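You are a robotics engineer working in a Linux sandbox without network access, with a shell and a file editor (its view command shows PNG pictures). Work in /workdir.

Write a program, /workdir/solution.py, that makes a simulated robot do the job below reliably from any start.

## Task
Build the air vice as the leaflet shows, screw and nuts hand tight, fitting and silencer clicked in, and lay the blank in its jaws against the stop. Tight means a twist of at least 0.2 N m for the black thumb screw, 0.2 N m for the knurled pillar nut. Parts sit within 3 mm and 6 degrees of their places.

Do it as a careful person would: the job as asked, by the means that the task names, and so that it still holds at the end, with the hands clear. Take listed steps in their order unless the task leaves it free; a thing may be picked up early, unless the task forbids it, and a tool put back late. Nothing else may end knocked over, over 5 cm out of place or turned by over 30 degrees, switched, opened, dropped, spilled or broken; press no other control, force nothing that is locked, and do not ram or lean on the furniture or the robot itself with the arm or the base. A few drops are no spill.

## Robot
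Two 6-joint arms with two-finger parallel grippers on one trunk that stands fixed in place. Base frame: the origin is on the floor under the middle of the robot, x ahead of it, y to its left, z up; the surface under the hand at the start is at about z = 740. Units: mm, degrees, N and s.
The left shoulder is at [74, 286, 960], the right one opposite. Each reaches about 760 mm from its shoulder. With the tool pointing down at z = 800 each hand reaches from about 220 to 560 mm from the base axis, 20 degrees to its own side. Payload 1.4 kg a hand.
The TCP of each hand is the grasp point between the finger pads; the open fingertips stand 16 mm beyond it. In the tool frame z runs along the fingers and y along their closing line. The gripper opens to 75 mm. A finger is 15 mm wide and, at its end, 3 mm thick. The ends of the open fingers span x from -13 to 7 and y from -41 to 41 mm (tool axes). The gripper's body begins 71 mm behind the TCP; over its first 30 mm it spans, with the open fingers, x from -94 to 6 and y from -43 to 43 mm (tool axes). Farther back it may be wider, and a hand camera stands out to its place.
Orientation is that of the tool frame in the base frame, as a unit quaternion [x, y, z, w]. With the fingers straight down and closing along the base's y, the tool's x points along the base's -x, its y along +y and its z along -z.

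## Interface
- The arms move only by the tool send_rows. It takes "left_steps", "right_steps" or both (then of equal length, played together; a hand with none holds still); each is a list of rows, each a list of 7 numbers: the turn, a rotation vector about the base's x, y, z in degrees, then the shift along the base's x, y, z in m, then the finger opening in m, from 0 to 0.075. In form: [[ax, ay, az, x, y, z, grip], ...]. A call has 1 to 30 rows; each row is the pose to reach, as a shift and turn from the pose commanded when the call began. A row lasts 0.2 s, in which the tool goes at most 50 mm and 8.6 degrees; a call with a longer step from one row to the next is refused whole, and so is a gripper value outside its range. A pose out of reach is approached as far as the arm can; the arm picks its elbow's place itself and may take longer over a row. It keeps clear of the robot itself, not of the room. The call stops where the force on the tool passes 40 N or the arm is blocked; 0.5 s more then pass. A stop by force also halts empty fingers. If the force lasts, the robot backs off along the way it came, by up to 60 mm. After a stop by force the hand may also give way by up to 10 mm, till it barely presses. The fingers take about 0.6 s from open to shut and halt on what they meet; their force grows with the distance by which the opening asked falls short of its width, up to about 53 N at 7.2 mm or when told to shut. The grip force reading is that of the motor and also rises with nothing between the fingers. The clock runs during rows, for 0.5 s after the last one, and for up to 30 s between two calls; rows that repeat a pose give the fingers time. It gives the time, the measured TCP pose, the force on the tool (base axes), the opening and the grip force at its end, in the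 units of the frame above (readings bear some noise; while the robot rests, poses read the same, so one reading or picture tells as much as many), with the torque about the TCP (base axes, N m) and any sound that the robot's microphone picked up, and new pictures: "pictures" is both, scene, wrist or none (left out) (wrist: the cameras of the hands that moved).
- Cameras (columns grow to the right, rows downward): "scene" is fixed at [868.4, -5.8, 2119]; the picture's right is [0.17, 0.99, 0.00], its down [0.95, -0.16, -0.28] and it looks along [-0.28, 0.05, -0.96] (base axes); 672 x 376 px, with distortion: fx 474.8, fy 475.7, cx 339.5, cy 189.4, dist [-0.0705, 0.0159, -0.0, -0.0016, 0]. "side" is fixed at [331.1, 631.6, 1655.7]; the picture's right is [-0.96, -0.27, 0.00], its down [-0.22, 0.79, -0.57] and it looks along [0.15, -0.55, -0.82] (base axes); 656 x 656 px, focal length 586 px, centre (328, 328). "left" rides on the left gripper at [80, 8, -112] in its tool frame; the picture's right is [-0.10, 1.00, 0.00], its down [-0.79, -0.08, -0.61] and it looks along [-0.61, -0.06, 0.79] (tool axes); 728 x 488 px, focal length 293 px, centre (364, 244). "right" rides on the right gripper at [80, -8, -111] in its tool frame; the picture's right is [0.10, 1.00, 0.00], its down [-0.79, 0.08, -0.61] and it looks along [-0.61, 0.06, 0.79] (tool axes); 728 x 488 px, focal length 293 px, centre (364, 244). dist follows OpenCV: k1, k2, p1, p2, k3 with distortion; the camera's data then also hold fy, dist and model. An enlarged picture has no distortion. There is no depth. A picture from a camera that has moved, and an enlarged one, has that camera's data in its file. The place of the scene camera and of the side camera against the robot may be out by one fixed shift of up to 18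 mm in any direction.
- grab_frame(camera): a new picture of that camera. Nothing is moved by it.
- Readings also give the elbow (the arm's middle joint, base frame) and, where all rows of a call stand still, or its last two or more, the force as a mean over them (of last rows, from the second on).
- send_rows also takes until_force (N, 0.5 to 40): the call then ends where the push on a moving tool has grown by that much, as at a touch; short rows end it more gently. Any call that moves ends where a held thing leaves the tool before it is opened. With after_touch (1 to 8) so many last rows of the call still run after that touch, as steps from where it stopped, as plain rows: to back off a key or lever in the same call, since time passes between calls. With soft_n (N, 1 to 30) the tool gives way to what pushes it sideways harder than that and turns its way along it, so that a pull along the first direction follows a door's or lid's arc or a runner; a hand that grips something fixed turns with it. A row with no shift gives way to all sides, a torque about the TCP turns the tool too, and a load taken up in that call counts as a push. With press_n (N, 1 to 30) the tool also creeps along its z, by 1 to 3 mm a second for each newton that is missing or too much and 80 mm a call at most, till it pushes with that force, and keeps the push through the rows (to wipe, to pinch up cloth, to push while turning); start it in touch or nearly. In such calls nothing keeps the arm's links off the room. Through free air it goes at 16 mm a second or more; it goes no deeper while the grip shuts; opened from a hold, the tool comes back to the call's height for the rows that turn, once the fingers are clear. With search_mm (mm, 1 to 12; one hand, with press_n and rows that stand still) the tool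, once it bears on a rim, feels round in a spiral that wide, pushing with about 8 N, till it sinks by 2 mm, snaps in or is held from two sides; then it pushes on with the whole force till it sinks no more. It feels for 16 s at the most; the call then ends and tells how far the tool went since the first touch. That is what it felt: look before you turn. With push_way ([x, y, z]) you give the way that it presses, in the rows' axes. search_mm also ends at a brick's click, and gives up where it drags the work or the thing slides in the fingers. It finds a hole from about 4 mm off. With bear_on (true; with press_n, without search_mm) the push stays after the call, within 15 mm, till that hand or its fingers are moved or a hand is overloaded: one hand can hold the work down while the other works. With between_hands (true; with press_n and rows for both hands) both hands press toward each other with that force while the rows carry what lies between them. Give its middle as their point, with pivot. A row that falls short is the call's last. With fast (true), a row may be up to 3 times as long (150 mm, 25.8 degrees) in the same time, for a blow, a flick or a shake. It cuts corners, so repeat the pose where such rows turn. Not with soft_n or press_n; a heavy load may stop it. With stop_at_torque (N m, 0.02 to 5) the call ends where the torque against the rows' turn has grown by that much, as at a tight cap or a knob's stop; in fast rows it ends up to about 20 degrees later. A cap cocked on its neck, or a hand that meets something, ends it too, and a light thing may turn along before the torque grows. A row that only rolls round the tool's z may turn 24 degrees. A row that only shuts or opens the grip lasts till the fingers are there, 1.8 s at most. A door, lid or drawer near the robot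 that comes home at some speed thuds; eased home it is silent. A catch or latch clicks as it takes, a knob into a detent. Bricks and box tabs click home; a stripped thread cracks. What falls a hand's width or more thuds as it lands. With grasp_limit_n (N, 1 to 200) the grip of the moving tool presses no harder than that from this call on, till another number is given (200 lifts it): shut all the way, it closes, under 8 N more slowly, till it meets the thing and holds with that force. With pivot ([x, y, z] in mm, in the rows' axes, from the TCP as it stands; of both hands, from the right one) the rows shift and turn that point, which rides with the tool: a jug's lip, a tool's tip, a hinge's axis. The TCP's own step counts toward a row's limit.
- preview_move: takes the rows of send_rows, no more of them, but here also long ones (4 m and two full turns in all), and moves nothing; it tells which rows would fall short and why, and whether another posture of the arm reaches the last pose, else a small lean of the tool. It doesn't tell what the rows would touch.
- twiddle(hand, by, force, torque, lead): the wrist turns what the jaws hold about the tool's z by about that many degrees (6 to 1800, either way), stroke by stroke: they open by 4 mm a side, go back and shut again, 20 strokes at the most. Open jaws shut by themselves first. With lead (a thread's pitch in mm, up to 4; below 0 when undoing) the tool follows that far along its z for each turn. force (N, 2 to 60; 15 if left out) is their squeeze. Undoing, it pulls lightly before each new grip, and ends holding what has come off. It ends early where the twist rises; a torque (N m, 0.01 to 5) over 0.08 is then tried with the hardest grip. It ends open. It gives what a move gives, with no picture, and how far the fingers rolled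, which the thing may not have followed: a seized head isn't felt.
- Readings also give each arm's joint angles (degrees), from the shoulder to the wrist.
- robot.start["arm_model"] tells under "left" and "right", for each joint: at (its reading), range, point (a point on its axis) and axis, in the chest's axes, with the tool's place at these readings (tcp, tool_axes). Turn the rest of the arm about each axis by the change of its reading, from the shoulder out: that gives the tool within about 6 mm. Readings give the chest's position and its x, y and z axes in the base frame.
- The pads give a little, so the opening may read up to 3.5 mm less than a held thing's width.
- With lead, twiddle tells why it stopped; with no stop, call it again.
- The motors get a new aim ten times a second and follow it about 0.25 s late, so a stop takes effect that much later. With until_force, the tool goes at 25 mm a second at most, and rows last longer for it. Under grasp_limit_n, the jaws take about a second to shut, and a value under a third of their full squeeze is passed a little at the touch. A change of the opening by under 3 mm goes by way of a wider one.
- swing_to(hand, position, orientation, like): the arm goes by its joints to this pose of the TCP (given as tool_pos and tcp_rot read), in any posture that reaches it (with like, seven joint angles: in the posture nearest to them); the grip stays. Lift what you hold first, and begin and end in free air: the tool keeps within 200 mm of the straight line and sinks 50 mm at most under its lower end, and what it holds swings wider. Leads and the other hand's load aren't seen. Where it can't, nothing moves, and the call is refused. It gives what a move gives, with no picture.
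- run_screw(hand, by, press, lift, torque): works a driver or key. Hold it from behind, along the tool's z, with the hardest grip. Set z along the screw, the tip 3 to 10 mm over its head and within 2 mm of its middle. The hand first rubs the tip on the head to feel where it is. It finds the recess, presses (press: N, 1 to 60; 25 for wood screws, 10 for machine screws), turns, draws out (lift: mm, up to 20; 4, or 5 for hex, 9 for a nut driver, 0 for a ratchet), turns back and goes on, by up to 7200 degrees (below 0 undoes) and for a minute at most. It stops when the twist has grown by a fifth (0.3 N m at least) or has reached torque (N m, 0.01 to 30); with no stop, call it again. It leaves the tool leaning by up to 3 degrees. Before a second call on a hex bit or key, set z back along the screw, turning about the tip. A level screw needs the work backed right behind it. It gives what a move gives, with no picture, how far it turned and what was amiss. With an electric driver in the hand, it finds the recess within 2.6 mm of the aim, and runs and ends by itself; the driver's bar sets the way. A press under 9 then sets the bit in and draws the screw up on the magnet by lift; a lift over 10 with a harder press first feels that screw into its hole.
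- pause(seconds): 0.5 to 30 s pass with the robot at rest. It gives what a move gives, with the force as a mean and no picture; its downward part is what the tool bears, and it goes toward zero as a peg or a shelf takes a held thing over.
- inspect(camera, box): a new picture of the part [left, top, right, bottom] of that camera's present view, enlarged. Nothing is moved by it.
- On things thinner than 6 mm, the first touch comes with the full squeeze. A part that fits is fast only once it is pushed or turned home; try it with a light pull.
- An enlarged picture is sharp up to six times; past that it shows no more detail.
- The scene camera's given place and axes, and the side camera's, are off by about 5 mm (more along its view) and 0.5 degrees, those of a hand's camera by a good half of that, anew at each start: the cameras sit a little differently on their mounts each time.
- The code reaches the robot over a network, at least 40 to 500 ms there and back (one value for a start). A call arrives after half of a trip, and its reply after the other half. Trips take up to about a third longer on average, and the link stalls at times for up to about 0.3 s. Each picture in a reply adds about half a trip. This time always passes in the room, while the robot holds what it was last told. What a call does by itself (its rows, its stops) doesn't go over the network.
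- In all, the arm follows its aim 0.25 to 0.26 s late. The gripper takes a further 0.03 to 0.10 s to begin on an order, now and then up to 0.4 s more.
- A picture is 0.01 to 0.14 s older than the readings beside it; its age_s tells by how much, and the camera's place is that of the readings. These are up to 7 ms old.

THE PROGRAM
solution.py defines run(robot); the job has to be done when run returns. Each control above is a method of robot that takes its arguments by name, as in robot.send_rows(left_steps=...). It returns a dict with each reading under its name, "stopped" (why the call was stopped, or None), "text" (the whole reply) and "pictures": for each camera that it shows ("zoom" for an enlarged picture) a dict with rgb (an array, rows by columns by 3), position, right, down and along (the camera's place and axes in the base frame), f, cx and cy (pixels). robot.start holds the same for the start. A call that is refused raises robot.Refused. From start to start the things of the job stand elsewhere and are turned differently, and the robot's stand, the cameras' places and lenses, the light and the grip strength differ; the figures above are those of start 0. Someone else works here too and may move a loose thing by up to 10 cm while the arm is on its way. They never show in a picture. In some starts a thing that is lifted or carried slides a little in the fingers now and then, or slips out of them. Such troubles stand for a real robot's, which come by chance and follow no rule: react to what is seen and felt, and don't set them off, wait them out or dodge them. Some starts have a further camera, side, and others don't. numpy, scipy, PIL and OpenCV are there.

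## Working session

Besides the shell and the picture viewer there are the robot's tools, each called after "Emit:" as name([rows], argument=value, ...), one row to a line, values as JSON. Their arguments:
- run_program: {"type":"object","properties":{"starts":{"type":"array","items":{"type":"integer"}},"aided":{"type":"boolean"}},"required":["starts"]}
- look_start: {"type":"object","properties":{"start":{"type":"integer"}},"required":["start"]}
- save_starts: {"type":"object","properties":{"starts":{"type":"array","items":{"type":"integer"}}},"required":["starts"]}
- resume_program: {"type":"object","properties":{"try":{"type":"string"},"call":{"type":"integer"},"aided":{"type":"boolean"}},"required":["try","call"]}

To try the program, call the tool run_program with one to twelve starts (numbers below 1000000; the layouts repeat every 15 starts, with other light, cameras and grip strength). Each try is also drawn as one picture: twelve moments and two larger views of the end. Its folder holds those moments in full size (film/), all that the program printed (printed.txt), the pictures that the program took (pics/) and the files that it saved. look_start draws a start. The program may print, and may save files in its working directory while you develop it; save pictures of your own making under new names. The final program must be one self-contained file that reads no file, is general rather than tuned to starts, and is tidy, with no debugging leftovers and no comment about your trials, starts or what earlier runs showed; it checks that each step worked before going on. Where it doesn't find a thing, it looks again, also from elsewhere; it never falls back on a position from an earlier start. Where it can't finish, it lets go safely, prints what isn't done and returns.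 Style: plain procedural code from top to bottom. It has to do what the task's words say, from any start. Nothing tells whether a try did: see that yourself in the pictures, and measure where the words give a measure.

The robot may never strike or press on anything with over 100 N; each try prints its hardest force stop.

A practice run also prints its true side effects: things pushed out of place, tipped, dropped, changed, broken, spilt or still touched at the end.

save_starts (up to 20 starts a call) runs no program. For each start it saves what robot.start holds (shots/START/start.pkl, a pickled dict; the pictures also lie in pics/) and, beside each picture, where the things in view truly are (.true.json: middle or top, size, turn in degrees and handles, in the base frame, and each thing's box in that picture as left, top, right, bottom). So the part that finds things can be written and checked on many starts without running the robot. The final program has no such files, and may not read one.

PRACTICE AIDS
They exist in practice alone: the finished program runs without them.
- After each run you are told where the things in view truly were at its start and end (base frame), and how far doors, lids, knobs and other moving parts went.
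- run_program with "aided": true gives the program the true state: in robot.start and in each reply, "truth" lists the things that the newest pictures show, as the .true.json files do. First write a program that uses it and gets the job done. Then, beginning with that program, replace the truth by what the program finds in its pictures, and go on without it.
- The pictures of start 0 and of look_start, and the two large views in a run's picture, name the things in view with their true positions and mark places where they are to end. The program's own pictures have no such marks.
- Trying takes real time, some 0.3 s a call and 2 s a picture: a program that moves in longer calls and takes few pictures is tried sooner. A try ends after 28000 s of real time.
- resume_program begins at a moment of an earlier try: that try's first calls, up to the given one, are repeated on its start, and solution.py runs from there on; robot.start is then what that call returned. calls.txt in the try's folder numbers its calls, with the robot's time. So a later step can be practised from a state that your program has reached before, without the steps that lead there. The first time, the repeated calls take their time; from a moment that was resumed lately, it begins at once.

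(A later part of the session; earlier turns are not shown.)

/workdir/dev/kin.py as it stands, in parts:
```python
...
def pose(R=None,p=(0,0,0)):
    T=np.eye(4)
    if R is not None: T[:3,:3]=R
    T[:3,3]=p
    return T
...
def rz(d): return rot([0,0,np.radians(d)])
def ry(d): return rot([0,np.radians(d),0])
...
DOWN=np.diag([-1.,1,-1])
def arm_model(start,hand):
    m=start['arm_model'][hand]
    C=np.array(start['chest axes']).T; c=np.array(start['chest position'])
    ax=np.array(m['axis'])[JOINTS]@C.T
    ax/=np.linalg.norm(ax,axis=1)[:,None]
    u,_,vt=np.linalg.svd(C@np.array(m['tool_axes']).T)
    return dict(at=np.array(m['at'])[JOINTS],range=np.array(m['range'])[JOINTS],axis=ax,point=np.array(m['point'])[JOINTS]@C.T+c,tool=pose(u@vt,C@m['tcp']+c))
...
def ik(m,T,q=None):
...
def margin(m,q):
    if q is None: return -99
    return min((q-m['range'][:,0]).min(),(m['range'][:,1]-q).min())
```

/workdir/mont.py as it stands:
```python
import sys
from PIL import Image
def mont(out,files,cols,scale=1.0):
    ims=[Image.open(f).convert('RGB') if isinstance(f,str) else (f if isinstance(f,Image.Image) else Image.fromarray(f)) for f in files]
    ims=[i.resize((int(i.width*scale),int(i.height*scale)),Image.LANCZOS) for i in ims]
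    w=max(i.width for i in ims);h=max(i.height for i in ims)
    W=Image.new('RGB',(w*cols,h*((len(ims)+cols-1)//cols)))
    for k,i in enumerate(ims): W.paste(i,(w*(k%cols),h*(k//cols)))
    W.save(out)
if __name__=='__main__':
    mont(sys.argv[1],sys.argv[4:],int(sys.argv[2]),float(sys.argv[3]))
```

Emit:
run_program(starts=[0,1,2,3,4,5,6,7,8,9,10,11], aided=true)

```text
start 0: the program ran to its end; ended at 17 s after 25 calls; force stops 0; side effects: none; picture: runs/007_start0/film.png
truly, at the start (base frame, mm): short dowel pin middle [357.0, 159.0, 755.0], turned -155.0 degrees; short dowel pin middle [409.0, -347.0, 755.0], turned -2.0 degrees; fixed jaw middle [532.0, 367.0, 756.0], turned -94.0 degrees; sliding jaw middle [423.0, 464.0, 756.0], turned 27.0 degrees; keeper strip middle [719.0, 88.0, 745.0], turned -103.0 degrees; stepped soft jaw middle [542.0, 437.0, 760.0], turned 138.0 degrees; keeper strip middle [665.0, 305.0, 745.0], turned 150.0 degrees; stepped soft jaw middle [604.0, 498.0, 760.0], turned 176.0 degrees; air cylinder middle [592.0, -68.0, 761.0], turned -96.0 degrees; rod guard middle [572.0, -204.0, 758.0], turned -74.0 degrees; orange tipped stop pin middle [407.0, -133.0, 777.0], turned -90.0 degrees; trial blank middle [737.0, -74.0, 750.0], turned 75.0 degrees; black thumb screw middle [546.0, -319.0, 773.0], turned 86.0 degrees; knurled pillar nut middle [463.0, -43.0, 774.0], turned -90.0 degrees; knurled pillar nut middle [463.0, -97.0, 774.0], turned -90.0 degrees; knurled pillar nut middle [463.0, -151.0, 774.0], turned -90.0 degrees
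truly, at the end (base frame, mm): short dowel pin middle [357.0, 159.0, 755.0], turned -155.0 degrees; short dowel pin middle [409.0, -347.0, 755.0], turned -2.0 degrees; fixed jaw middle [532.0, 367.0, 756.0], turned -94.0 degrees; sliding jaw middle [423.0, 464.0, 756.0], turned 27.0 degrees; keeper strip middle [719.0, 88.0, 745.0], turned -103.0 degrees; stepped soft jaw middle [542.0, 437.0, 760.0], turned 138.0 degrees; keeper strip middle [665.0, 305.0, 745.0], turned 150.0 degrees; stepped soft jaw middle [604.0, 498.0, 760.0], turned 176.0 degrees; air cylinder middle [592.0, -68.0, 761.0], turned -96.0 degrees; rod guard middle [572.0, -204.0, 758.0], turned -74.0 degrees; orange tipped stop pin middle [407.0, -133.0, 777.0], turned -90.0 degrees; trial blank middle [737.0, -74.0, 750.0], turned 75.0 degrees; black thumb screw middle [546.0, -319.0, 773.0], turned 86.0 degrees; knurled pillar nut middle [463.0, -43.0, 774.0], turned -90.0 degrees; knurled pillar nut middle [463.0, -97.0, 774.0], turned -90.0 degrees; knurled pillar nut middle [463.0, -151.0, 774.0], turned -90.0 degrees

start 1: the program ran to its end; ended at 20 s after 34 calls; force stops 0; side effects: none; picture: runs/007_start1/film.png
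truly, at the start (base frame, mm): short dowel pin middle [428.0, -46.0, 755.0], turned -53.0 degrees; short dowel pin middle [607.0, -162.0, 755.0], turned 40.0 degrees; fixed jaw middle [460.0, 253.0, 756.0], turned -166.0 degrees; sliding jaw middle [495.0, 371.0, 756.0], turned -93.0 degrees; keeper strip middle [464.0, 56.0, 745.0], turned -110.0 degrees; stepped soft jaw middle [728.0, 303.0, 760.0], turned 24.0 degrees; keeper strip middle [615.0, 229.0, 745.0], turned 164.0 degrees; stepped soft jaw middle [615.0, 413.0, 760.0], turned 36.0 degrees; air cylinder middle [722.0, -206.0, 761.0], turned 112.0 degrees; rod guard middle [528.0, -499.0, 758.0], turned 127.0 degrees; orange tipped stop pin middle [462.0, -246.0, 777.0], turned -88.0 degrees; trial blank middle [680.0, -385.0, 750.0], turned 62.0 degrees; black thumb screw middle [585.0, -330.0, 773.0], turned -5.0 degrees; knurled pillar nut middle [490.0, -63.0, 758.0], turned -64.0 degrees; knurled pillar nut middle [481.0, -163.0, 774.0], turned -47.0 degrees; knurled pillar nut middle [554.0, -189.0, 758.0], turned -50.0 degrees
truly, at the end (base frame, mm): short dowel pin middle [428.0, -46.0, 755.0], turned -53.0 degrees; short dowel pin middle [607.0, -162.0, 755.0], turned 40.0 degrees; fixed jaw middle [460.0, 253.0, 756.0], turned -166.0 degrees; sliding jaw middle [495.0, 371.0, 756.0], turned -93.0 degrees; keeper strip middle [464.0, 56.0, 745.0], turned -110.0 degrees; stepped soft jaw middle [728.0, 303.0, 760.0], turned 24.0 degrees; keeper strip middle [615.0, 229.0, 745.0], turned 164.0 degrees; stepped soft jaw middle [615.0, 413.0, 760.0], turned 36.0 degrees; air cylinder middle [722.0, -206.0, 761.0], turned 112.0 degrees; rod guard middle [528.0, -499.0, 758.0], turned 127.0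 degrees; orange tipped stop pin middle [462.0, -246.0, 777.0], turned -88.0 degrees; trial blank middle [680.0, -385.0, 750.0], turned 62.0 degrees; black thumb screw middle [585.0, -330.0, 773.0], turned -5.0 degrees; knurled pillar nut middle [490.0, -63.0, 758.0], turned -64.0 degrees; knurled pillar nut middle [481.0, -163.0, 774.0], turned -47.0 degrees; knurled pillar nut middle [554.0, -189.0, 758.0], turned -50.0 degrees

start 2: the program ran to its end; ended at 6 s after 31 calls; force stops 0; side effects: none; picture: runs/007_start2/film.png
truly, at the start (base frame, mm): short dowel pin middle [583.0, -138.0, 755.0], turned 79.0 degrees; short dowel pin middle [401.0, -551.0, 755.0], turned 47.0 degrees; fixed jaw middle [260.0, -12.0, 756.0], turned 8.0 degrees; sliding jaw middle [256.0, 146.0, 756.0], turned 86.0 degrees; keeper strip middle [300.0, 241.0, 745.0], turned 149.0 degrees; stepped soft jaw middle [342.0, 168.0, 760.0], turned -51.0 degrees; keeper strip middle [489.0, 72.0, 745.0], turned -6.0 degrees; stepped soft jaw middle [403.0, 270.0, 760.0], turned 177.0 degrees; air cylinder middle [435.0, -310.0, 761.0], turned -85.0 degrees; rod guard middle [547.0, -370.0, 758.0], turned -25.0 degrees; orange tipped stop pin middle [257.0, -383.0, 777.0], turned -90.0 degrees; trial blank middle [566.0, -456.0, 750.0], turned -83.0 degrees; black thumb screw middle [290.0, -616.0, 773.0], turned 104.0 degrees; knurled pillar nut middle [299.0, -297.0, 774.0], turned 4.0 degrees; knurled pillar nut middle [313.0, -347.0, 774.0], turned -90.0 degrees; knurled pillar nut middle [300.0, -424.0, 774.0], turned 101.0 degrees
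truly, at the end (base frame, mm): short dowel pin middle [583.0, -138.0, 755.0], turned 79.0 degrees; short dowel pin middle [401.0, -551.0, 755.0], turned 47.0 degrees; fixed jaw middle [260.0, -12.0, 756.0], turned 8.0 degrees; sliding jaw middle [256.0, 146.0, 756.0], turned 86.0 degrees; keeper strip middle [300.0, 241.0, 745.0], turned 149.0 degrees; stepped soft jaw middle [342.0, 168.0, 760.0], turned -51.0 degrees; keeper strip middle [489.0, 72.0, 745.0], turned -6.0 degrees; stepped soft jaw middle [403.0, 270.0, 760.0], turned 177.0 degrees; air cylinder middle [435.0, -310.0, 761.0], turned -85.0 degrees; rod guard middle [547.0, -370.0, 758.0], turned -25.0 degrees; orange tipped stop pin middle [257.0, -383.0, 777.0], turned -90.0 degrees; trial blank middle [566.0, -456.0, 750.0], turned -83.0 degrees; black thumb screw middle [290.0, -616.0, 773.0], turned 104.0 degrees; knurled pillar nut middle [299.0, -297.0, 774.0], turned 4.0 degrees; knurled pillar nut middle [313.0, -347.0, 774.0], turned -90.0 degrees; knurled pillar nut middle [300.0, -424.0, 774.0], turned 101.0 degrees

start 3: the program ran to its end; ended at 15 s after 34 calls; force stops 0; side effects: none; picture: runs/007_start3/film.png
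truly, at the start (base frame, mm): short dowel pin middle [532.0, -175.0, 755.0], turned -56.0 degrees; short dowel pin middle [354.0, -37.0, 755.0], turned 116.0 degrees; fixed jaw middle [409.0, 358.0, 756.0], turned -72.0 degrees; sliding jaw middle [447.0, 444.0, 756.0], turned 93.0 degrees; keeper strip middle [595.0, 374.0, 745.0], turned -93.0 degrees; stepped soft jaw middle [576.0, 478.0, 760.0], turned -55.0 degrees; keeper strip middle [748.0, 539.0, 745.0], turned -7.0 degrees; stepped soft jaw middle [669.0, 547.0, 760.0], turned 45.0 degrees; air cylinder middle [679.0, -104.0, 761.0], turned 123.0 degrees; rod guard middle [544.0, -127.0, 758.0], turned -93.0 degrees; orange tipped stop pin middle [416.0, -133.0, 777.0], turned -88.0 degrees; trial blank middle [710.0, -254.0, 750.0], turned 98.0 degrees; black thumb screw middle [471.0, -296.0, 773.0], turned -8.0 degrees; knurled pillar nut middle [485.0, -40.0, 774.0], turned 21.0 degrees; knurled pillar nut middle [471.0, -96.0, 774.0], turned -88.0 degrees; knurled pillar nut middle [472.0, -150.0, 774.0], turned -88.0 degrees
truly, at the end (base frame, mm): short dowel pin middle [532.0, -175.0, 755.0], turned -56.0 degrees; short dowel pin middle [354.0, -37.0, 755.0], turned 116.0 degrees; fixed jaw middle [409.0, 358.0, 756.0], turned -72.0 degrees; sliding jaw middle [447.0, 444.0, 756.0], turned 93.0 degrees; keeper strip middle [595.0, 374.0, 745.0], turned -93.0 degrees; stepped soft jaw middle [576.0, 478.0, 760.0], turned -55.0 degrees; keeper strip middle [748.0, 539.0, 745.0], turned -7.0 degrees; stepped soft jaw middle [669.0, 547.0, 760.0], turned 45.0 degrees; air cylinder middle [679.0, -104.0, 761.0], turned 123.0 degrees; rod guard middle [544.0, -127.0, 758.0], turned -93.0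 degrees; orange tipped stop pin middle [416.0, -133.0, 777.0], turned -88.0 degrees; trial blank middle [710.0, -254.0, 750.0], turned 98.0 degrees; black thumb screw middle [471.0, -296.0, 773.0], turned -8.0 degrees; knurled pillar nut middle [485.0, -40.0, 774.0], turned 21.0 degrees; knurled pillar nut middle [471.0, -96.0, 774.0], turned -88.0 degrees; knurled pillar nut middle [472.0, -150.0, 774.0], turned -88.0 degrees

start 4: the program ran to its end; ended at 5 s after 30 calls; force stops 0; side effects: none; picture: runs/007_start4/film.png
truly, at the start (base frame, mm): short dowel pin middle [442.0, 180.0, 755.0], turned -12.0 degrees; short dowel pin middle [412.0, -280.0, 755.0], turned 172.0 degrees; fixed jaw middle [452.0, 259.0, 756.0], turned -88.0 degrees; sliding jaw middle [544.0, 388.0, 756.0], turned 28.0 degrees; keeper strip middle [715.0, 261.0, 745.0], turned -96.0 degrees; stepped soft jaw middle [578.0, 296.0, 760.0], turned 76.0 degrees; keeper strip middle [775.0, 366.0, 745.0], turned -97.0 degrees; stepped soft jaw middle [480.0, 537.0, 760.0], turned -108.0 degrees; air cylinder middle [673.0, -136.0, 761.0], turned -62.0 degrees; rod guard middle [753.0, 59.0, 758.0], turned -149.0 degrees; orange tipped stop pin middle [457.0, -183.0, 777.0], turned -90.0 degrees; trial blank middle [651.0, -322.0, 750.0], turned -144.0 degrees; black thumb screw middle [572.0, -314.0, 773.0], turned -153.0 degrees; knurled pillar nut middle [453.0, -96.0, 774.0], turned -46.0 degrees; knurled pillar nut middle [496.0, -155.0, 774.0], turned -90.0 degrees; knurled pillar nut middle [457.0, -224.0, 774.0], turned -147.0 degrees
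truly, at the end (base frame, mm): short dowel pin middle [442.0, 180.0, 755.0], turned -12.0 degrees; short dowel pin middle [412.0, -280.0, 755.0], turned 172.0 degrees; fixed jaw middle [452.0, 259.0, 756.0], turned -88.0 degrees; sliding jaw middle [544.0, 388.0, 756.0], turned 28.0 degrees; keeper strip middle [715.0, 261.0, 745.0], turned -96.0 degrees; stepped soft jaw middle [578.0, 296.0, 760.0], turned 76.0 degrees; keeper strip middle [775.0, 366.0, 745.0], turned -97.0 degrees; stepped soft jaw middle [480.0, 537.0, 760.0], turned -108.0 degrees; air cylinder middle [673.0, -136.0, 761.0], turned -62.0 degrees; rod guard middle [753.0, 59.0, 758.0], turned -149.0 degrees; orange tipped stop pin middle [457.0, -183.0, 777.0], turned -90.0 degrees; trial blank middle [651.0, -322.0, 750.0], turned -144.0 degrees; black thumb screw middle [572.0, -314.0, 773.0], turned -153.0 degrees; knurled pillar nut middle [453.0, -96.0, 774.0], turned -46.0 degrees; knurled pillar nut middle [496.0, -155.0, 774.0], turned -90.0 degrees; knurled pillar nut middle [457.0, -224.0, 774.0], turned -147.0 degrees

start 5: the program ran to its end; ended at 18 s after 33 calls; force stops 0; side effects: none; picture: runs/007_start5/film.png
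truly, at the start (base frame, mm): short dowel pin middle [430.0, -24.0, 755.0], turned 73.0 degrees; short dowel pin middle [385.0, 100.0, 755.0], turned -139.0 degrees; fixed jaw middle [401.0, 222.0, 756.0], turned -30.0 degrees; sliding jaw middle [556.0, 487.0, 756.0], turned 120.0 degrees; keeper strip middle [670.0, 43.0, 745.0], turned -51.0 degrees; stepped soft jaw middle [606.0, 213.0, 760.0], turned -85.0 degrees; keeper strip middle [752.0, 331.0, 745.0], turned 133.0 degrees; stepped soft jaw middle [531.0, 321.0, 760.0], turned 83.0 degrees; air cylinder middle [648.0, -169.0, 761.0], turned 180.0 degrees; rod guard middle [629.0, -426.0, 758.0], turned -123.0 degrees; orange tipped stop pin middle [407.0, -233.0, 777.0], turned -90.0 degrees; trial blank middle [649.0, -308.0, 750.0], turned 99.0 degrees; black thumb screw middle [480.0, -473.0, 773.0], turned 25.0 degrees; knurled pillar nut middle [497.0, -112.0, 758.0], turned -10.0 degrees; knurled pillar nut middle [463.0, -197.0, 774.0], turned -90.0 degrees; knurled pillar nut middle [503.0, -275.0, 758.0], turned 61.0 degrees
truly, at the end (base frame, mm): short dowel pin middle [430.0, -24.0, 755.0], turned 73.0 degrees; short dowel pin middle [385.0, 100.0, 755.0], turned -139.0 degrees; fixed jaw middle [401.0, 222.0, 756.0], turned -30.0 degrees; sliding jaw middle [556.0, 487.0, 756.0], turned 120.0 degrees; keeper strip middle [670.0, 43.0, 745.0], turned -51.0 degrees; stepped soft jaw middle [606.0, 213.0, 760.0], turned -85.0 degrees; keeper strip middle [752.0, 331.0, 745.0], turned 133.0 degrees; stepped soft jaw middle [531.0, 321.0, 760.0], turned 83.0 degrees; air cylinder middle [648.0, -169.0, 761.0], turned 180.0 degrees; rod guard middle [629.0, -426.0, 758.0], turned -123.0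 degrees; orange tipped stop pin middle [407.0, -233.0, 777.0], turned -90.0 degrees; trial blank middle [649.0, -308.0, 750.0], turned 99.0 degrees; black thumb screw middle [480.0, -473.0, 773.0], turned 25.0 degrees; knurled pillar nut middle [497.0, -112.0, 758.0], turned -10.0 degrees; knurled pillar nut middle [463.0, -197.0, 774.0], turned -90.0 degrees; knurled pillar nut middle [503.0, -275.0, 758.0], turned 61.0 degrees

start 6: the program ran to its end; ended at 7 s after 33 calls; force stops 0; side effects: none; picture: runs/007_start6/film.png
truly, at the start (base frame, mm): short dowel pin middle [693.0, -14.0, 755.0], turned 126.0 degrees; short dowel pin middle [559.0, -388.0, 755.0], turned 71.0 degrees; fixed jaw middle [460.0, 374.0, 756.0], turned 179.0 degrees; sliding jaw middle [393.0, 405.0, 756.0], turned 159.0 degrees; keeper strip middle [661.0, 347.0, 745.0], turned -167.0 degrees; stepped soft jaw middle [587.0, 414.0, 760.0], turned 8.0 degrees; keeper strip middle [388.0, 215.0, 745.0], turned 13.0 degrees; stepped soft jaw middle [478.0, 475.0, 760.0], turned -43.0 degrees; air cylinder middle [582.0, -100.0, 761.0], turned -88.0 degrees; rod guard middle [496.0, -344.0, 758.0], turned 64.0 degrees; orange tipped stop pin middle [407.0, -133.0, 777.0], turned -90.0 degrees; trial blank middle [782.0, -186.0, 750.0], turned -99.0 degrees; black thumb screw middle [564.0, -272.0, 773.0], turned 61.0 degrees; knurled pillar nut middle [463.0, -43.0, 774.0], turned -90.0 degrees; knurled pillar nut middle [463.0, -97.0, 774.0], turned -90.0 degrees; knurled pillar nut middle [463.0, -151.0, 774.0], turned -90.0 degrees
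truly, at the end (base frame, mm): short dowel pin middle [693.0, -14.0, 755.0], turned 126.0 degrees; short dowel pin middle [559.0, -388.0, 755.0], turned 71.0 degrees; fixed jaw middle [460.0, 374.0, 756.0], turned 179.0 degrees; sliding jaw middle [393.0, 405.0, 756.0], turned 159.0 degrees; keeper strip middle [661.0, 347.0, 745.0], turned -167.0 degrees; stepped soft jaw middle [587.0, 414.0, 760.0], turned 8.0 degrees; keeper strip middle [388.0, 215.0, 745.0], turned 13.0 degrees; stepped soft jaw middle [478.0, 475.0, 760.0], turned -43.0 degrees; air cylinder middle [582.0, -100.0, 761.0], turned -88.0 degrees; rod guard middle [496.0, -344.0, 758.0], turned 64.0 degrees; orange tipped stop pin middle [407.0, -133.0, 777.0], turned -90.0 degrees; trial blank middle [782.0, -186.0, 750.0], turned -99.0 degrees; black thumb screw middle [564.0, -272.0, 773.0], turned 61.0 degrees; knurled pillar nut middle [463.0, -43.0, 774.0], turned -90.0 degrees; knurled pillar nut middle [463.0, -97.0, 774.0], turned -90.0 degrees; knurled pillar nut middle [463.0, -151.0, 774.0], turned -90.0 degrees

start 7: the program ran to its end; ended at 11 s after 30 calls; force stops 0; side effects: none; picture: runs/007_start7/film.png
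truly, at the start (base frame, mm): short dowel pin middle [375.0, 31.0, 755.0], turned -47.0 degrees; short dowel pin middle [380.0, 75.0, 755.0], turned -31.0 degrees; fixed jaw middle [414.0, 368.0, 756.0], turned -166.0 degrees; sliding jaw middle [416.0, 483.0, 756.0], turned 81.0 degrees; keeper strip middle [678.0, 294.0, 745.0], turned -31.0 degrees; stepped soft jaw middle [591.0, 324.0, 760.0], turned -142.0 degrees; keeper strip middle [646.0, 102.0, 745.0], turned 125.0 degrees; stepped soft jaw middle [565.0, 434.0, 760.0], turned 20.0 degrees; air cylinder middle [599.0, -125.0, 761.0], turned -98.0 degrees; rod guard middle [668.0, 3.0, 758.0], turned -123.0 degrees; orange tipped stop pin middle [407.0, -183.0, 777.0], turned -90.0 degrees; trial blank middle [553.0, -300.0, 750.0], turned 15.0 degrees; black thumb screw middle [517.0, -388.0, 773.0], turned -85.0 degrees; knurled pillar nut middle [463.0, -93.0, 774.0], turned -90.0 degrees; knurled pillar nut middle [463.0, -147.0, 774.0], turned -90.0 degrees; knurled pillar nut middle [463.0, -201.0, 774.0], turned -90.0 degrees
truly, at the end (base frame, mm): short dowel pin middle [375.0, 31.0, 755.0], turned -47.0 degrees; short dowel pin middle [380.0, 75.0, 755.0], turned -31.0 degrees; fixed jaw middle [414.0, 368.0, 756.0], turned -166.0 degrees; sliding jaw middle [416.0, 483.0, 756.0], turned 81.0 degrees; keeper strip middle [678.0, 294.0, 745.0], turned -31.0 degrees; stepped soft jaw middle [591.0, 324.0, 760.0], turned -142.0 degrees; keeper strip middle [646.0, 102.0, 745.0], turned 125.0 degrees; stepped soft jaw middle [565.0, 434.0, 760.0], turned 20.0 degrees; air cylinder middle [599.0, -125.0, 761.0], turned -98.0 degrees; rod guard middle [668.0, 3.0, 758.0], turned -123.0 degrees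; orange tipped stop pin middle [407.0, -183.0, 777.0], turned -90.0 degrees; trial blank middle [553.0, -300.0, 750.0], turned 15.0 degrees; black thumb screw middle [517.0, -388.0, 773.0], turned -85.0 degrees; knurled pillar nut middle [463.0, -93.0, 774.0], turned -90.0 degrees; knurled pillar nut middle [463.0, -147.0, 774.0], turned -90.0 degrees; knurled pillar nut middle [463.0, -201.0, 774.0], turned -90.0 degrees

start 8: the program ran to its end; ended at 12 s after 29 calls; force stops 0; side effects: none; picture: runs/007_start8/film.png
truly, at the start (base frame, mm): short dowel pin middle [425.0, 197.0, 755.0], turned 72.0 degrees; short dowel pin middle [385.0, 93.0, 755.0], turned 159.0 degrees; fixed jaw middle [492.0, 394.0, 756.0], turned 151.0 degrees; sliding jaw middle [394.0, 434.0, 756.0], turned 47.0 degrees; keeper strip middle [652.0, 467.0, 745.0], turned -65.0 degrees; stepped soft jaw middle [574.0, 365.0, 760.0], turned 164.0 degrees; keeper strip middle [723.0, 120.0, 745.0], turned -11.0 degrees; stepped soft jaw middle [532.0, 522.0, 760.0], turned 162.0 degrees; air cylinder middle [621.0, -79.0, 761.0], turned -24.0 degrees; rod guard middle [625.0, -233.0, 758.0], turned -46.0 degrees; orange tipped stop pin middle [407.0, -133.0, 777.0], turned -90.0 degrees; trial blank middle [749.0, -219.0, 750.0], turned 6.0 degrees; black thumb screw middle [510.0, -334.0, 773.0], turned -42.0 degrees; knurled pillar nut middle [467.0, -5.0, 767.0], turned -75.0 degrees; knurled pillar nut middle [472.0, -64.0, 774.0], turned 3.0 degrees; knurled pillar nut middle [455.0, -125.0, 774.0], turned 144.0 degrees
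truly, at the end (base frame, mm): short dowel pin middle [425.0, 197.0, 755.0], turned 72.0 degrees; short dowel pin middle [385.0, 93.0, 755.0], turned 159.0 degrees; fixed jaw middle [492.0, 394.0, 756.0], turned 151.0 degrees; sliding jaw middle [394.0, 434.0, 756.0], turned 47.0 degrees; keeper strip middle [652.0, 467.0, 745.0], turned -65.0 degrees; stepped soft jaw middle [574.0, 365.0, 760.0], turned 164.0 degrees; keeper strip middle [723.0, 120.0, 745.0], turned -11.0 degrees; stepped soft jaw middle [532.0, 522.0, 760.0], turned 162.0 degrees; air cylinder middle [621.0, -79.0, 761.0], turned -24.0 degrees; rod guard middle [625.0, -233.0, 758.0], turned -46.0 degrees; orange tipped stop pin middle [407.0, -133.0, 777.0], turned -90.0 degrees; trial blank middle [749.0, -219.0, 750.0], turned 6.0 degrees; black thumb screw middle [510.0, -334.0, 773.0], turned -42.0 degrees; knurled pillar nut middle [467.0, -5.0, 767.0], turned -75.0 degrees; knurled pillar nut middle [472.0, -64.0, 774.0], turned 3.0 degrees; knurled pillar nut middle [455.0, -125.0, 774.0], turned 144.0 degrees

start 9: the program ran to its end; ended at 21 s after 34 calls; force stops 0; side effects: none; picture: runs/007_start9/film.png
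truly, at the start (base frame, mm): short dowel pin middle [528.0, -300.0, 755.0], turned -70.0 degrees; short dowel pin middle [419.0, 36.0, 755.0], turned 34.0 degrees; fixed jaw middle [488.0, 364.0, 756.0], turned -36.0 degrees; sliding jaw middle [422.0, 466.0, 756.0], turned 138.0 degrees; keeper strip middle [680.0, 285.0, 745.0], turned 46.0 degrees; stepped soft jaw middle [575.0, 486.0, 760.0], turned -52.0 degrees; keeper strip middle [697.0, 418.0, 745.0], turned 123.0 degrees; stepped soft jaw middle [505.0, 553.0, 760.0], turned -162.0 degrees; air cylinder middle [656.0, -102.0, 761.0], turned -159.0 degrees; rod guard middle [439.0, -393.0, 758.0], turned 116.0 degrees; orange tipped stop pin middle [425.0, -142.0, 777.0], turned -90.0 degrees; trial blank middle [608.0, -238.0, 750.0], turned 39.0 degrees; black thumb screw middle [421.0, -307.0, 773.0], turned -23.0 degrees; knurled pillar nut middle [481.0, -52.0, 774.0], turned -90.0 degrees; knurled pillar nut middle [481.0, -106.0, 774.0], turned -90.0 degrees; knurled pillar nut middle [481.0, -160.0, 774.0], turned -90.0 degrees
truly, at the end (base frame, mm): short dowel pin middle [528.0, -300.0, 755.0], turned -70.0 degrees; short dowel pin middle [419.0, 36.0, 755.0], turned 34.0 degrees; fixed jaw middle [488.0, 364.0, 756.0], turned -36.0 degrees; sliding jaw middle [422.0, 466.0, 756.0], turned 138.0 degrees; keeper strip middle [680.0, 285.0, 745.0], turned 46.0 degrees; stepped soft jaw middle [575.0, 486.0, 760.0], turned -52.0 degrees; keeper strip middle [697.0, 418.0, 745.0], turned 123.0 degrees; stepped soft jaw middle [505.0, 553.0, 760.0], turned -162.0 degrees; air cylinder middle [656.0, -102.0, 761.0], turned -159.0 degrees; rod guard middle [439.0, -393.0, 758.0], turned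 116.0 degrees; orange tipped stop pin middle [425.0, -142.0, 777.0], turned -90.0 degrees; trial blank middle [608.0, -238.0, 750.0], turned 39.0 degrees; black thumb screw middle [421.0, -307.0, 773.0], turned -23.0 degrees; knurled pillar nut middle [481.0, -52.0, 774.0], turned -90.0 degrees; knurled pillar nut middle [481.0, -106.0, 774.0], turned -90.0 degrees; knurled pillar nut middle [481.0, -160.0, 774.0], turned -90.0 degrees

start 10: the program ran to its end; ended at 11 s after 29 calls; force stops 0; side effects: none; picture: runs/007_start10/film.png
truly, at the start (base frame, mm): short dowel pin middle [476.0, 305.0, 755.0], turned -50.0 degrees; short dowel pin middle [440.0, 74.0, 755.0], turned 77.0 degrees; fixed jaw middle [468.0, 396.0, 756.0], turned 178.0 degrees; sliding jaw middle [623.0, 538.0, 756.0], turned -13.0 degrees; keeper strip middle [452.0, 172.0, 745.0], turned -161.0 degrees; stepped soft jaw middle [665.0, 417.0, 760.0], turned -32.0 degrees; keeper strip middle [714.0, 277.0, 745.0], turned 63.0 degrees; stepped soft jaw middle [468.0, 537.0, 760.0], turned 169.0 degrees; air cylinder middle [718.0, -120.0, 761.0], turned 179.0 degrees; rod guard middle [619.0, -3.0, 758.0], turned -140.0 degrees; orange tipped stop pin middle [457.0, -83.0, 777.0], turned -90.0 degrees; trial blank middle [610.0, -105.0, 750.0], turned -75.0 degrees; black thumb screw middle [564.0, -320.0, 773.0], turned 170.0 degrees; knurled pillar nut middle [487.0, 75.0, 758.0], turned -172.0 degrees; knurled pillar nut middle [534.0, -50.0, 774.0], turned -134.0 degrees; knurled pillar nut middle [513.0, -101.0, 774.0], turned -90.0 degrees
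truly, at the end (base frame, mm): short dowel pin middle [476.0, 305.0, 755.0], turned -50.0 degrees; short dowel pin middle [440.0, 74.0, 755.0], turned 77.0 degrees; fixed jaw middle [468.0, 396.0, 756.0], turned 178.0 degrees; sliding jaw middle [623.0, 538.0, 756.0], turned -13.0 degrees; keeper strip middle [452.0, 172.0, 745.0], turned -161.0 degrees; stepped soft jaw middle [665.0, 417.0, 760.0], turned -32.0 degrees; keeper strip middle [714.0, 277.0, 745.0], turned 63.0 degrees; stepped soft jaw middle [468.0, 537.0, 760.0], turned 169.0 degrees; air cylinder middle [718.0, -120.0, 761.0], turned 179.0 degrees; rod guard middle [619.0, -3.0, 758.0], turned -140.0 degrees; orange tipped stop pin middle [457.0, -83.0, 777.0], turned -90.0 degrees; trial blank middle [610.0, -105.0, 750.0], turned -75.0 degrees; black thumb screw middle [564.0, -320.0, 773.0], turned 170.0 degrees; knurled pillar nut middle [487.0, 75.0, 758.0], turned -172.0 degrees; knurled pillar nut middle [534.0, -50.0, 774.0], turned -134.0 degrees; knurled pillar nut middle [513.0, -101.0, 774.0], turned -90.0 degrees

start 11: the program ran to its end; ended at 6 s after 24 calls; force stops 0; side effects: none; picture: runs/007_start11/film.png
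truly, at the start (base frame, mm): short dowel pin middle [512.0, -262.0, 755.0], turned 59.0 degrees; short dowel pin middle [460.0, -470.0, 755.0], turned -87.0 degrees; fixed jaw middle [251.0, 208.0, 756.0], turned -8.0 degrees; sliding jaw middle [343.0, 312.0, 756.0], turned -158.0 degrees; keeper strip middle [530.0, 247.0, 745.0], turned -27.0 degrees; stepped soft jaw middle [490.0, 115.0, 760.0], turned -44.0 degrees; keeper strip middle [526.0, 34.0, 745.0], turned -110.0 degrees; stepped soft jaw middle [313.0, 89.0, 760.0], turned 163.0 degrees; air cylinder middle [453.0, -377.0, 761.0], turned -89.0 degrees; rod guard middle [592.0, -399.0, 758.0], turned 178.0 degrees; orange tipped stop pin middle [257.0, -369.0, 777.0], turned -87.0 degrees; trial blank middle [537.0, -495.0, 750.0], turned -151.0 degrees; black thumb screw middle [369.0, -526.0, 773.0], turned -14.0 degrees; knurled pillar nut middle [267.0, -201.0, 758.0], turned 90.0 degrees; knurled pillar nut middle [310.0, -330.0, 774.0], turned -87.0 degrees; knurled pillar nut middle [314.0, -384.0, 774.0], turned -87.0 degrees
truly, at the end (base frame, mm): short dowel pin middle [512.0, -262.0, 755.0], turned 59.0 degrees; short dowel pin middle [460.0, -470.0, 755.0], turned -87.0 degrees; fixed jaw middle [251.0, 208.0, 756.0], turned -8.0 degrees; sliding jaw middle [343.0, 312.0, 756.0], turned -158.0 degrees; keeper strip middle [530.0, 247.0, 745.0], turned -27.0 degrees; stepped soft jaw middle [490.0, 115.0, 760.0], turned -44.0 degrees; keeper strip middle [526.0, 34.0, 745.0], turned -110.0 degrees; stepped soft jaw middle [313.0, 89.0, 760.0], turned 163.0 degrees; air cylinder middle [453.0, -377.0, 761.0], turned -89.0 degrees; rod guard middle [592.0, -399.0, 758.0], turned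 178.0 degrees; orange tipped stop pin middle [257.0, -369.0, 777.0], turned -87.0 degrees; trial blank middle [537.0, -495.0, 750.0], turned -151.0 degrees; black thumb screw middle [369.0, -526.0, 773.0], turned -14.0 degrees; knurled pillar nut middle [267.0, -201.0, 758.0], turned 90.0 degrees; knurled pillar nut middle [310.0, -330.0, 774.0], turned -87.0 degrees; knurled pillar nut middle [314.0, -384.0, 774.0], turned -87.0 degrees
```

```bash
cd /workdir; ls -l --time-style=full-iso runs/*/D.pkl; df -h /workdir
```

```text
-rw-r--r-- 1 agent agent 24408127 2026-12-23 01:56:30.744372443 +0000 runs/007_start0/D.pkl
-rw-r--r-- 1 agent agent 32327719 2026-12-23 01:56:54.048371396 +0000 runs/007_start1/D.pkl
-rw-r--r-- 1 agent agent 29044639 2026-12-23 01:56:28.464372545 +0000 runs/007_start10/D.pkl
-rw-r--r-- 1 agent agent 22058839 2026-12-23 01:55:55.660374019 +0000 runs/007_start11/D.pkl
-rw-r--r-- 1 agent agent 31098415 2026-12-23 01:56:04.016373643 +0000 runs/007_start2/D.pkl
-rw-r--r-- 1 agent agent 32856679 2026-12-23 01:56:12.176373277 +0000 runs/007_start3/D.pkl
-rw-r--r-- 1 agent agent 29278087 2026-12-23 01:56:28.384372549 +0000 runs/007_start4/D.pkl
-rw-r--r-- 1 agent agent 32094271 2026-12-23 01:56:12.704373253 +0000 runs/007_start5/D.pkl
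-rw-r--r-- 1 agent agent 31565311 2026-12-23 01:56:48.400371650 +0000 runs/007_start6/D.pkl
-rw-r--r-- 1 agent agent 29278087 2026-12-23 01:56:47.012371712 +0000 runs/007_start7/D.pkl
-rw-r--r-- 1 agent agent 28515679 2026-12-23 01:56:48.288371655 +0000 runs/007_start8/D.pkl
-rw-r--r-- 1 agent agent 32327719 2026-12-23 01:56:37.152372155 +0000 runs/007_start9/D.pkl
Filesystem      Size  Used Avail Use% Mounted on
/dev/vda        252G  2.1G   80G   3% /
```

```bash
cd /workdir
cat > dev/ortho.py <<'E'
import numpy as np, cv2, pickle
def proj(p,X):
    d=np.asarray(X,float)-p['position']; z=d@p['along']; x=d@p['right']/z; y=d@p['down']/z
    k=p.get('dist',[0,0]); r=x*x+y*y; s=1+k[0]*r+k[1]*r*r
    return np.stack([p['cx']+p['f']*x*s,p['cy']+p['f']*y*s],-1)
def ortho(P,x0,x1,y0,y1,z,res=1):
    X,Y=np.meshgrid(np.arange(x1,x0,-res),np.arange(y1,y0,-res),indexing='ij')
    G=np.stack([X,Y,X*0+z],-1); out=np.zeros(X.shape+(3,),np.uint8)
    for p in P:
        uv=proj(p,G).astype(np.float32)-.5; H,W=p['rgb'].shape[:2]
        m=(uv>0).all(-1)&(uv<[W-1,H-1]).all(-1)
        out[m]=cv2.remap(p['rgb'],uv,None,cv2.INTER_LINEAR)[m]
    return out
E
cd dev; python3 -c "
from ortho import *
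import sys; sys.path.insert(0,'..')
from mont import mont
L=[]
for i in range(12):
    D=pickle.load(open(f'../runs/007_start{i}/D.pkl','rb'))
    print(i,D['scene'][0]['position'],D['scene'][0]['f'],len(D['scene']),D['side'][0]['position'],D['side'][0]['f'])
    x0,y0=(190,-650) if i in(2,11) else (330,-450)
    L.append(ortho(D['scene'],x0,x0+250,y0,y0+550,756,.85))
mont('../v/a.png',L,3)
"
```

```text
0 [ 868.4   -5.8 2119. ] 474.8 10 [ 331.1  631.6 1655.7] 586.2
1 [ 307.6  180.3 1827.3] 461.9 17 [ 613.6 -822.9 1458. ] 679.8
2 [ 679.4  -55.2 1813.8] 366.5 12 [ 105.1 -849.5 1558.3] 759.9
3 [ 812.5  -25.2 1846.2] 474.8 16 [ 296.3 -668.5 1488.7] 761.3
4 [ 146.7 -151.6 1856. ] 420.8 13 [ 291.4  713.6 1649.7] 610.5
5 [ 275.7   17.7 1917.2] 398.3 15 [ 363.3 -866.6 1435. ] 756.0
6 [ 334.1   67.1 1884. ] 445.2 16 [ -55.8 -532.  1979.2] 901.2
7 [ 168.1 -305.9 1827.9] 459.5 13 [ 721.3 1075.7 1620.2] 876.4
8 [ 330.8  -14.9 1887. ] 386.9 12 [ 515.6 1215.3 1559.5] 901.2
9 [ 570.1   53.5 1874.6] 447.5 17 [ 160.4 -820.8 1809.9] 872.9
10 [ 177.5  159.3 2231.5] 474.8 11 [ 402.7 -729.2 1536.7] 803.4
11 [ 515.2  -21.4 1841.7] 365.9 12 [-692.4  924.3 1744.8] 901.2
```

View /workdir/v/a.png

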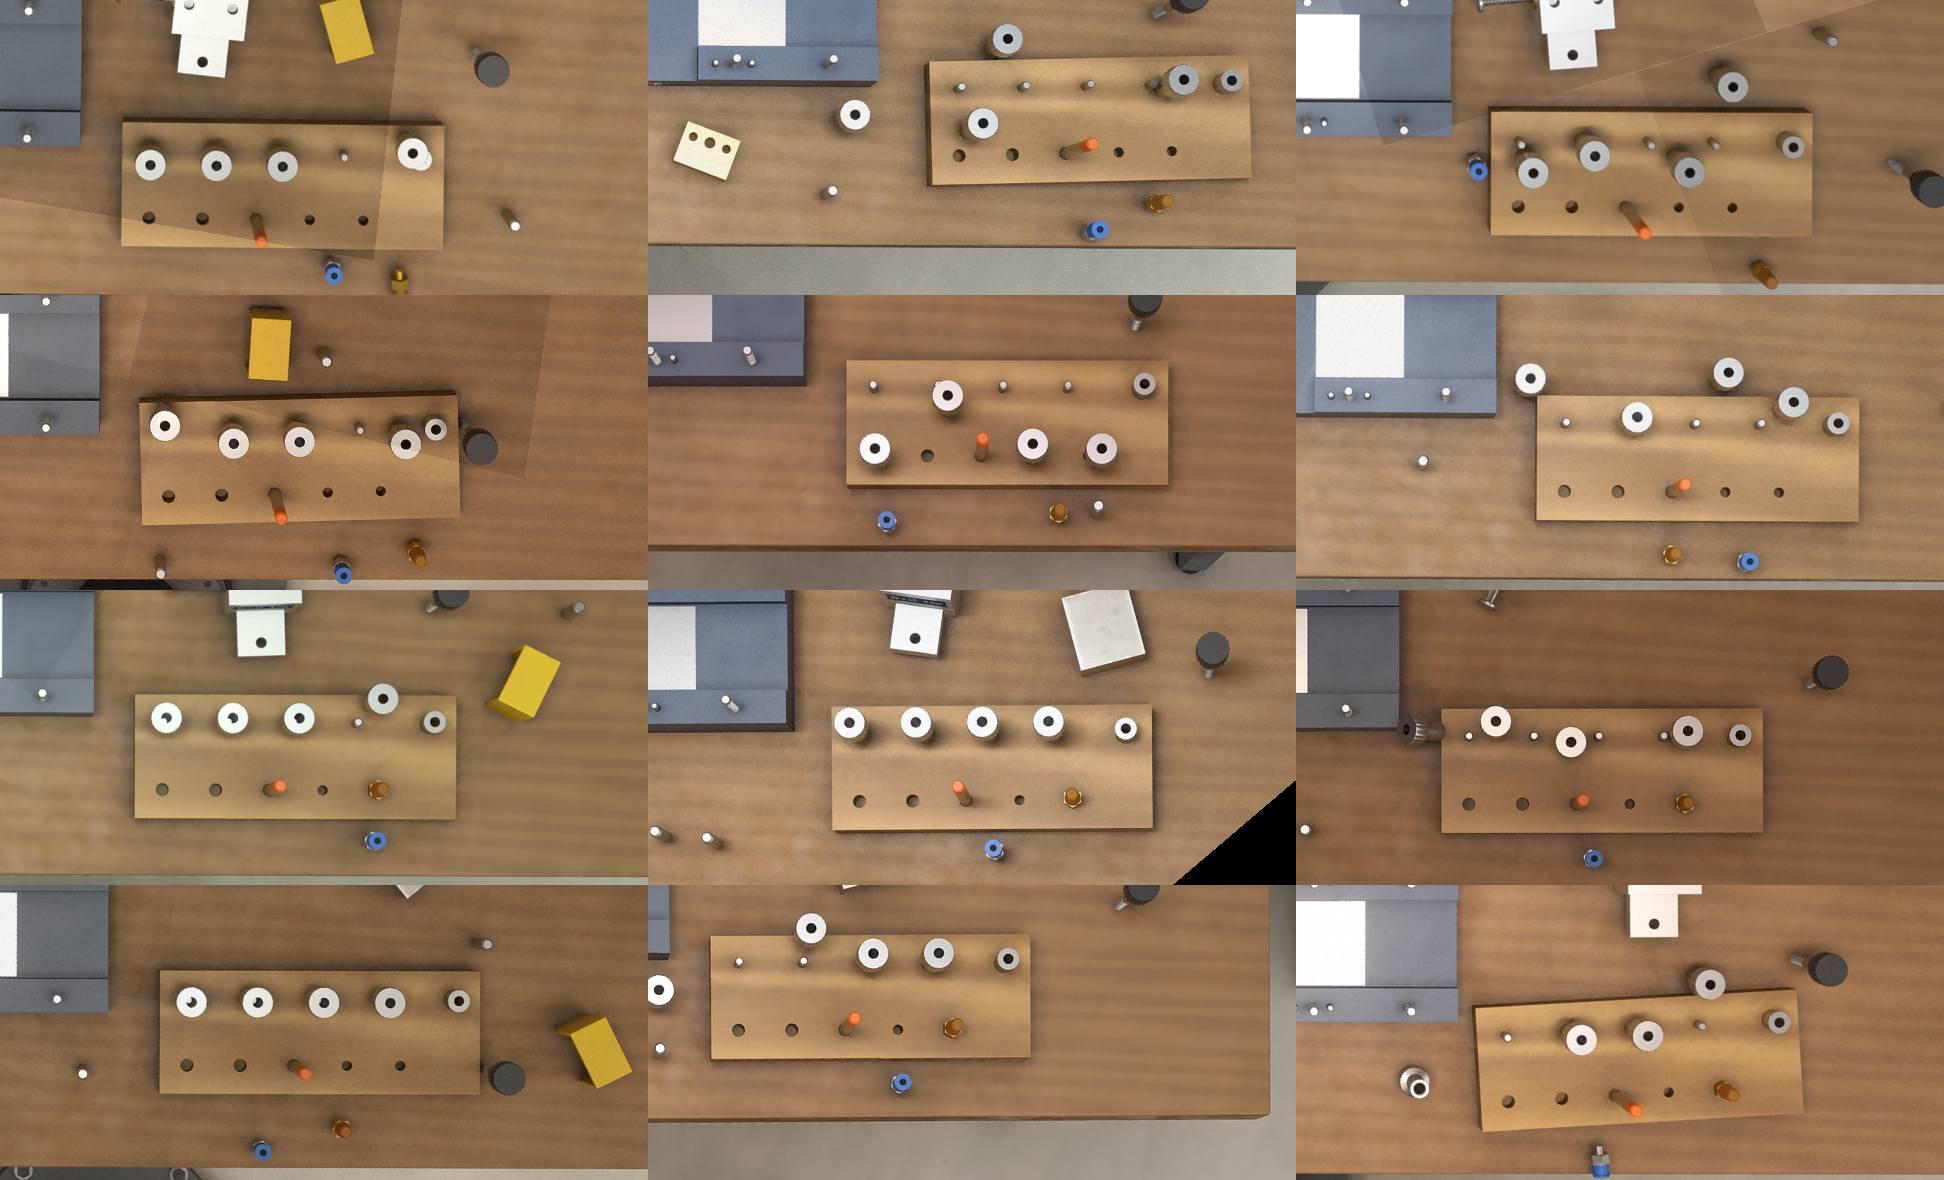

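```bash
cd /workdir
cat > solution.py <<'E'
import numpy as np, time, os, sys, pickle
sys.path.insert(0,'/workdir/dev')
from kin import *
from ortho import proj
def run(robot):
    L=[('fixed','left',(260,-12,756),3),('slide','left',(256,146,756),3),('keeper','left',(300,241,745),4),('soft','left',(342,168,760),3.5),('soft2','left',(403,270,760),3.5),
       ('baseL','left',(400,0,765),2),('baseM','left',(400,-110,765),2),('cyl','right',(435,-310,761),2),('baseR','right',(400,-170,765),2),('guard','right',(547,-370,758),3.5),('blank','right',(566,-456,750),3),
       ('screw','right',(290,-616,773),3),('nut','right',(300,-424,774),4),('pin','right',(257,-383,777),3),('dowel','right',(401,-551,755),4),('decoy','right',(313,-515,770),4),('fit','right',(298,-252,755),4),('sil','right',(213,-490,755),4)]
    D={}
    for h,s in (('left',1),('right',-1)): robot.swing_to(hand=h,position=[90,s*520,980],orientation=list(Rot.from_matrix(rz(s*80)@DOWN).as_quat()))
    last='left'
    for name,h,P,z in L:
        if h!=last: robot.swing_to(hand='left',position=[90,520,980],orientation=list(Rot.from_matrix(rz(80)@DOWN).as_quat())); last=h
        m=arm_model(robot.start,h); P=np.array(P,float); d=P-m['point'][0]; az=np.degrees(np.arctan2(d[1],d[0]))
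        D[name]=[]
        for yaw,t in ((0,15),(-85,-15),(85,5)):
            R=rz(az+yaw)@ry(-t)@DOWN
            T=pose(R,P-R@[-15,0,85])
            if margin(m,ik(m,T))<3: print('skip',name,yaw); continue
            try: robot.swing_to(hand=h,position=list(T[:3,3]+[0,0,40]),orientation=list(Rot.from_matrix(R).as_quat()))
            except robot.Refused as e: print(name,e); continue
            r=robot.send_rows(**{h+'_steps':[[0,0,0,0,0,-.04,.075]]*8},pictures='wrist')
            p=r['pictures'][h]; u,v=proj(p,P); w,hh=364/z,244/z
            v=max(v,hh)
            q=robot.inspect(camera=h,box=[int(u-w),int(v-hh),int(u+w),int(v+hh)])['pictures']['zoom']
            D[name].append((h,{k:v for k,v in r.items() if k not in('pictures','truth')},p,q))
            robot.send_rows(**{h+'_steps':[[0,0,0,0,0,.04,.075],[0,0,0,0,0,.06,.075]]})
    pickle.dump(D,open('D.pkl','wb'))
E
```

```text
(no output)
```

Emit:
run_program(starts=[2], aided=true)

```text
start 2: the program ran to its end; ended at 231 s after 197 calls; force stops 0; side effects: none; picture: runs/008_start2/film.png
truly, at the start (base frame, mm): short dowel pin middle [583.0, -138.0, 755.0], turned 79.0 degrees; short dowel pin middle [401.0, -551.0, 755.0], turned 47.0 degrees; fixed jaw middle [260.0, -12.0, 756.0], turned 8.0 degrees; sliding jaw middle [256.0, 146.0, 756.0], turned 86.0 degrees; keeper strip middle [300.0, 241.0, 745.0], turned 149.0 degrees; stepped soft jaw middle [342.0, 168.0, 760.0], turned -51.0 degrees; keeper strip middle [489.0, 72.0, 745.0], turned -6.0 degrees; stepped soft jaw middle [403.0, 270.0, 760.0], turned 177.0 degrees; air cylinder middle [435.0, -310.0, 761.0], turned -85.0 degrees; rod guard middle [547.0, -370.0, 758.0], turned -25.0 degrees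; orange tipped stop pin middle [257.0, -383.0, 777.0], turned -90.0 degrees; trial blank middle [566.0, -456.0, 750.0], turned -83.0 degrees; black thumb screw middle [290.0, -616.0, 773.0], turned 104.0 degrees; knurled pillar nut middle [299.0, -297.0, 774.0], turned 4.0 degrees; knurled pillar nut middle [313.0, -347.0, 774.0], turned -90.0 degrees; knurled pillar nut middle [300.0, -424.0, 774.0], turned 101.0 degrees
truly, at the end (base frame, mm): short dowel pin middle [583.0, -138.0, 755.0], turned 79.0 degrees; short dowel pin middle [401.0, -551.0, 755.0], turned 47.0 degrees; fixed jaw middle [260.0, -12.0, 756.0], turned 8.0 degrees; sliding jaw middle [256.0, 146.0, 756.0], turned 86.0 degrees; keeper strip middle [300.0, 241.0, 745.0], turned 149.0 degrees; stepped soft jaw middle [342.0, 168.0, 760.0], turned -51.0 degrees; keeper strip middle [489.0, 72.0, 745.0], turned -6.0 degrees; stepped soft jaw middle [403.0, 270.0, 760.0], turned 177.0 degrees; air cylinder middle [435.0, -310.0, 761.0], turned -85.0 degrees; rod guard middle [547.0, -370.0, 758.0], turned -25.0 degrees; orange tipped stop pin middle [257.0, -383.0, 777.0], turned -90.0 degrees; trial blank middle [566.0, -456.0, 750.0], turned -83.0 degrees; black thumb screw middle [290.0, -616.0, 773.0], turned 104.0 degrees; knurled pillar nut middle [299.0, -297.0, 774.0], turned 4.0 degrees; knurled pillar nut middle [313.0, -347.0, 774.0], turned -90.0 degrees; knurled pillar nut middle [300.0, -424.0, 774.0], turned 101.0 degrees
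skip baseM -85
skip baseM 85
guard it found no way there; nothing moved
skip blank -85
skip blank 85
pin it found no way there; nothing moved
```

```bash
cd /workdir; python3 -c "
import pickle
from mont import mont
D=pickle.load(open('runs/008_start2/D.pkl','rb'))
print({k:len(v) for k,v in D.items()})
mont('v/a.png',[e[3]['rgb'][::-1,::-1].copy() for k in ('fixed','slide','keeper','soft','soft2','cyl') for e in D[k]],3,.75)
"
```

```text
{'fixed': 3, 'slide': 3, 'keeper': 3, 'soft': 3, 'soft2': 3, 'baseL': 3, 'baseM': 1, 'cyl': 3, 'baseR': 3, 'guard': 2, 'blank': 1, 'screw': 3, 'nut': 3, 'pin': 2, 'dowel': 3, 'decoy': 3, 'fit': 3, 'sil': 3}
```

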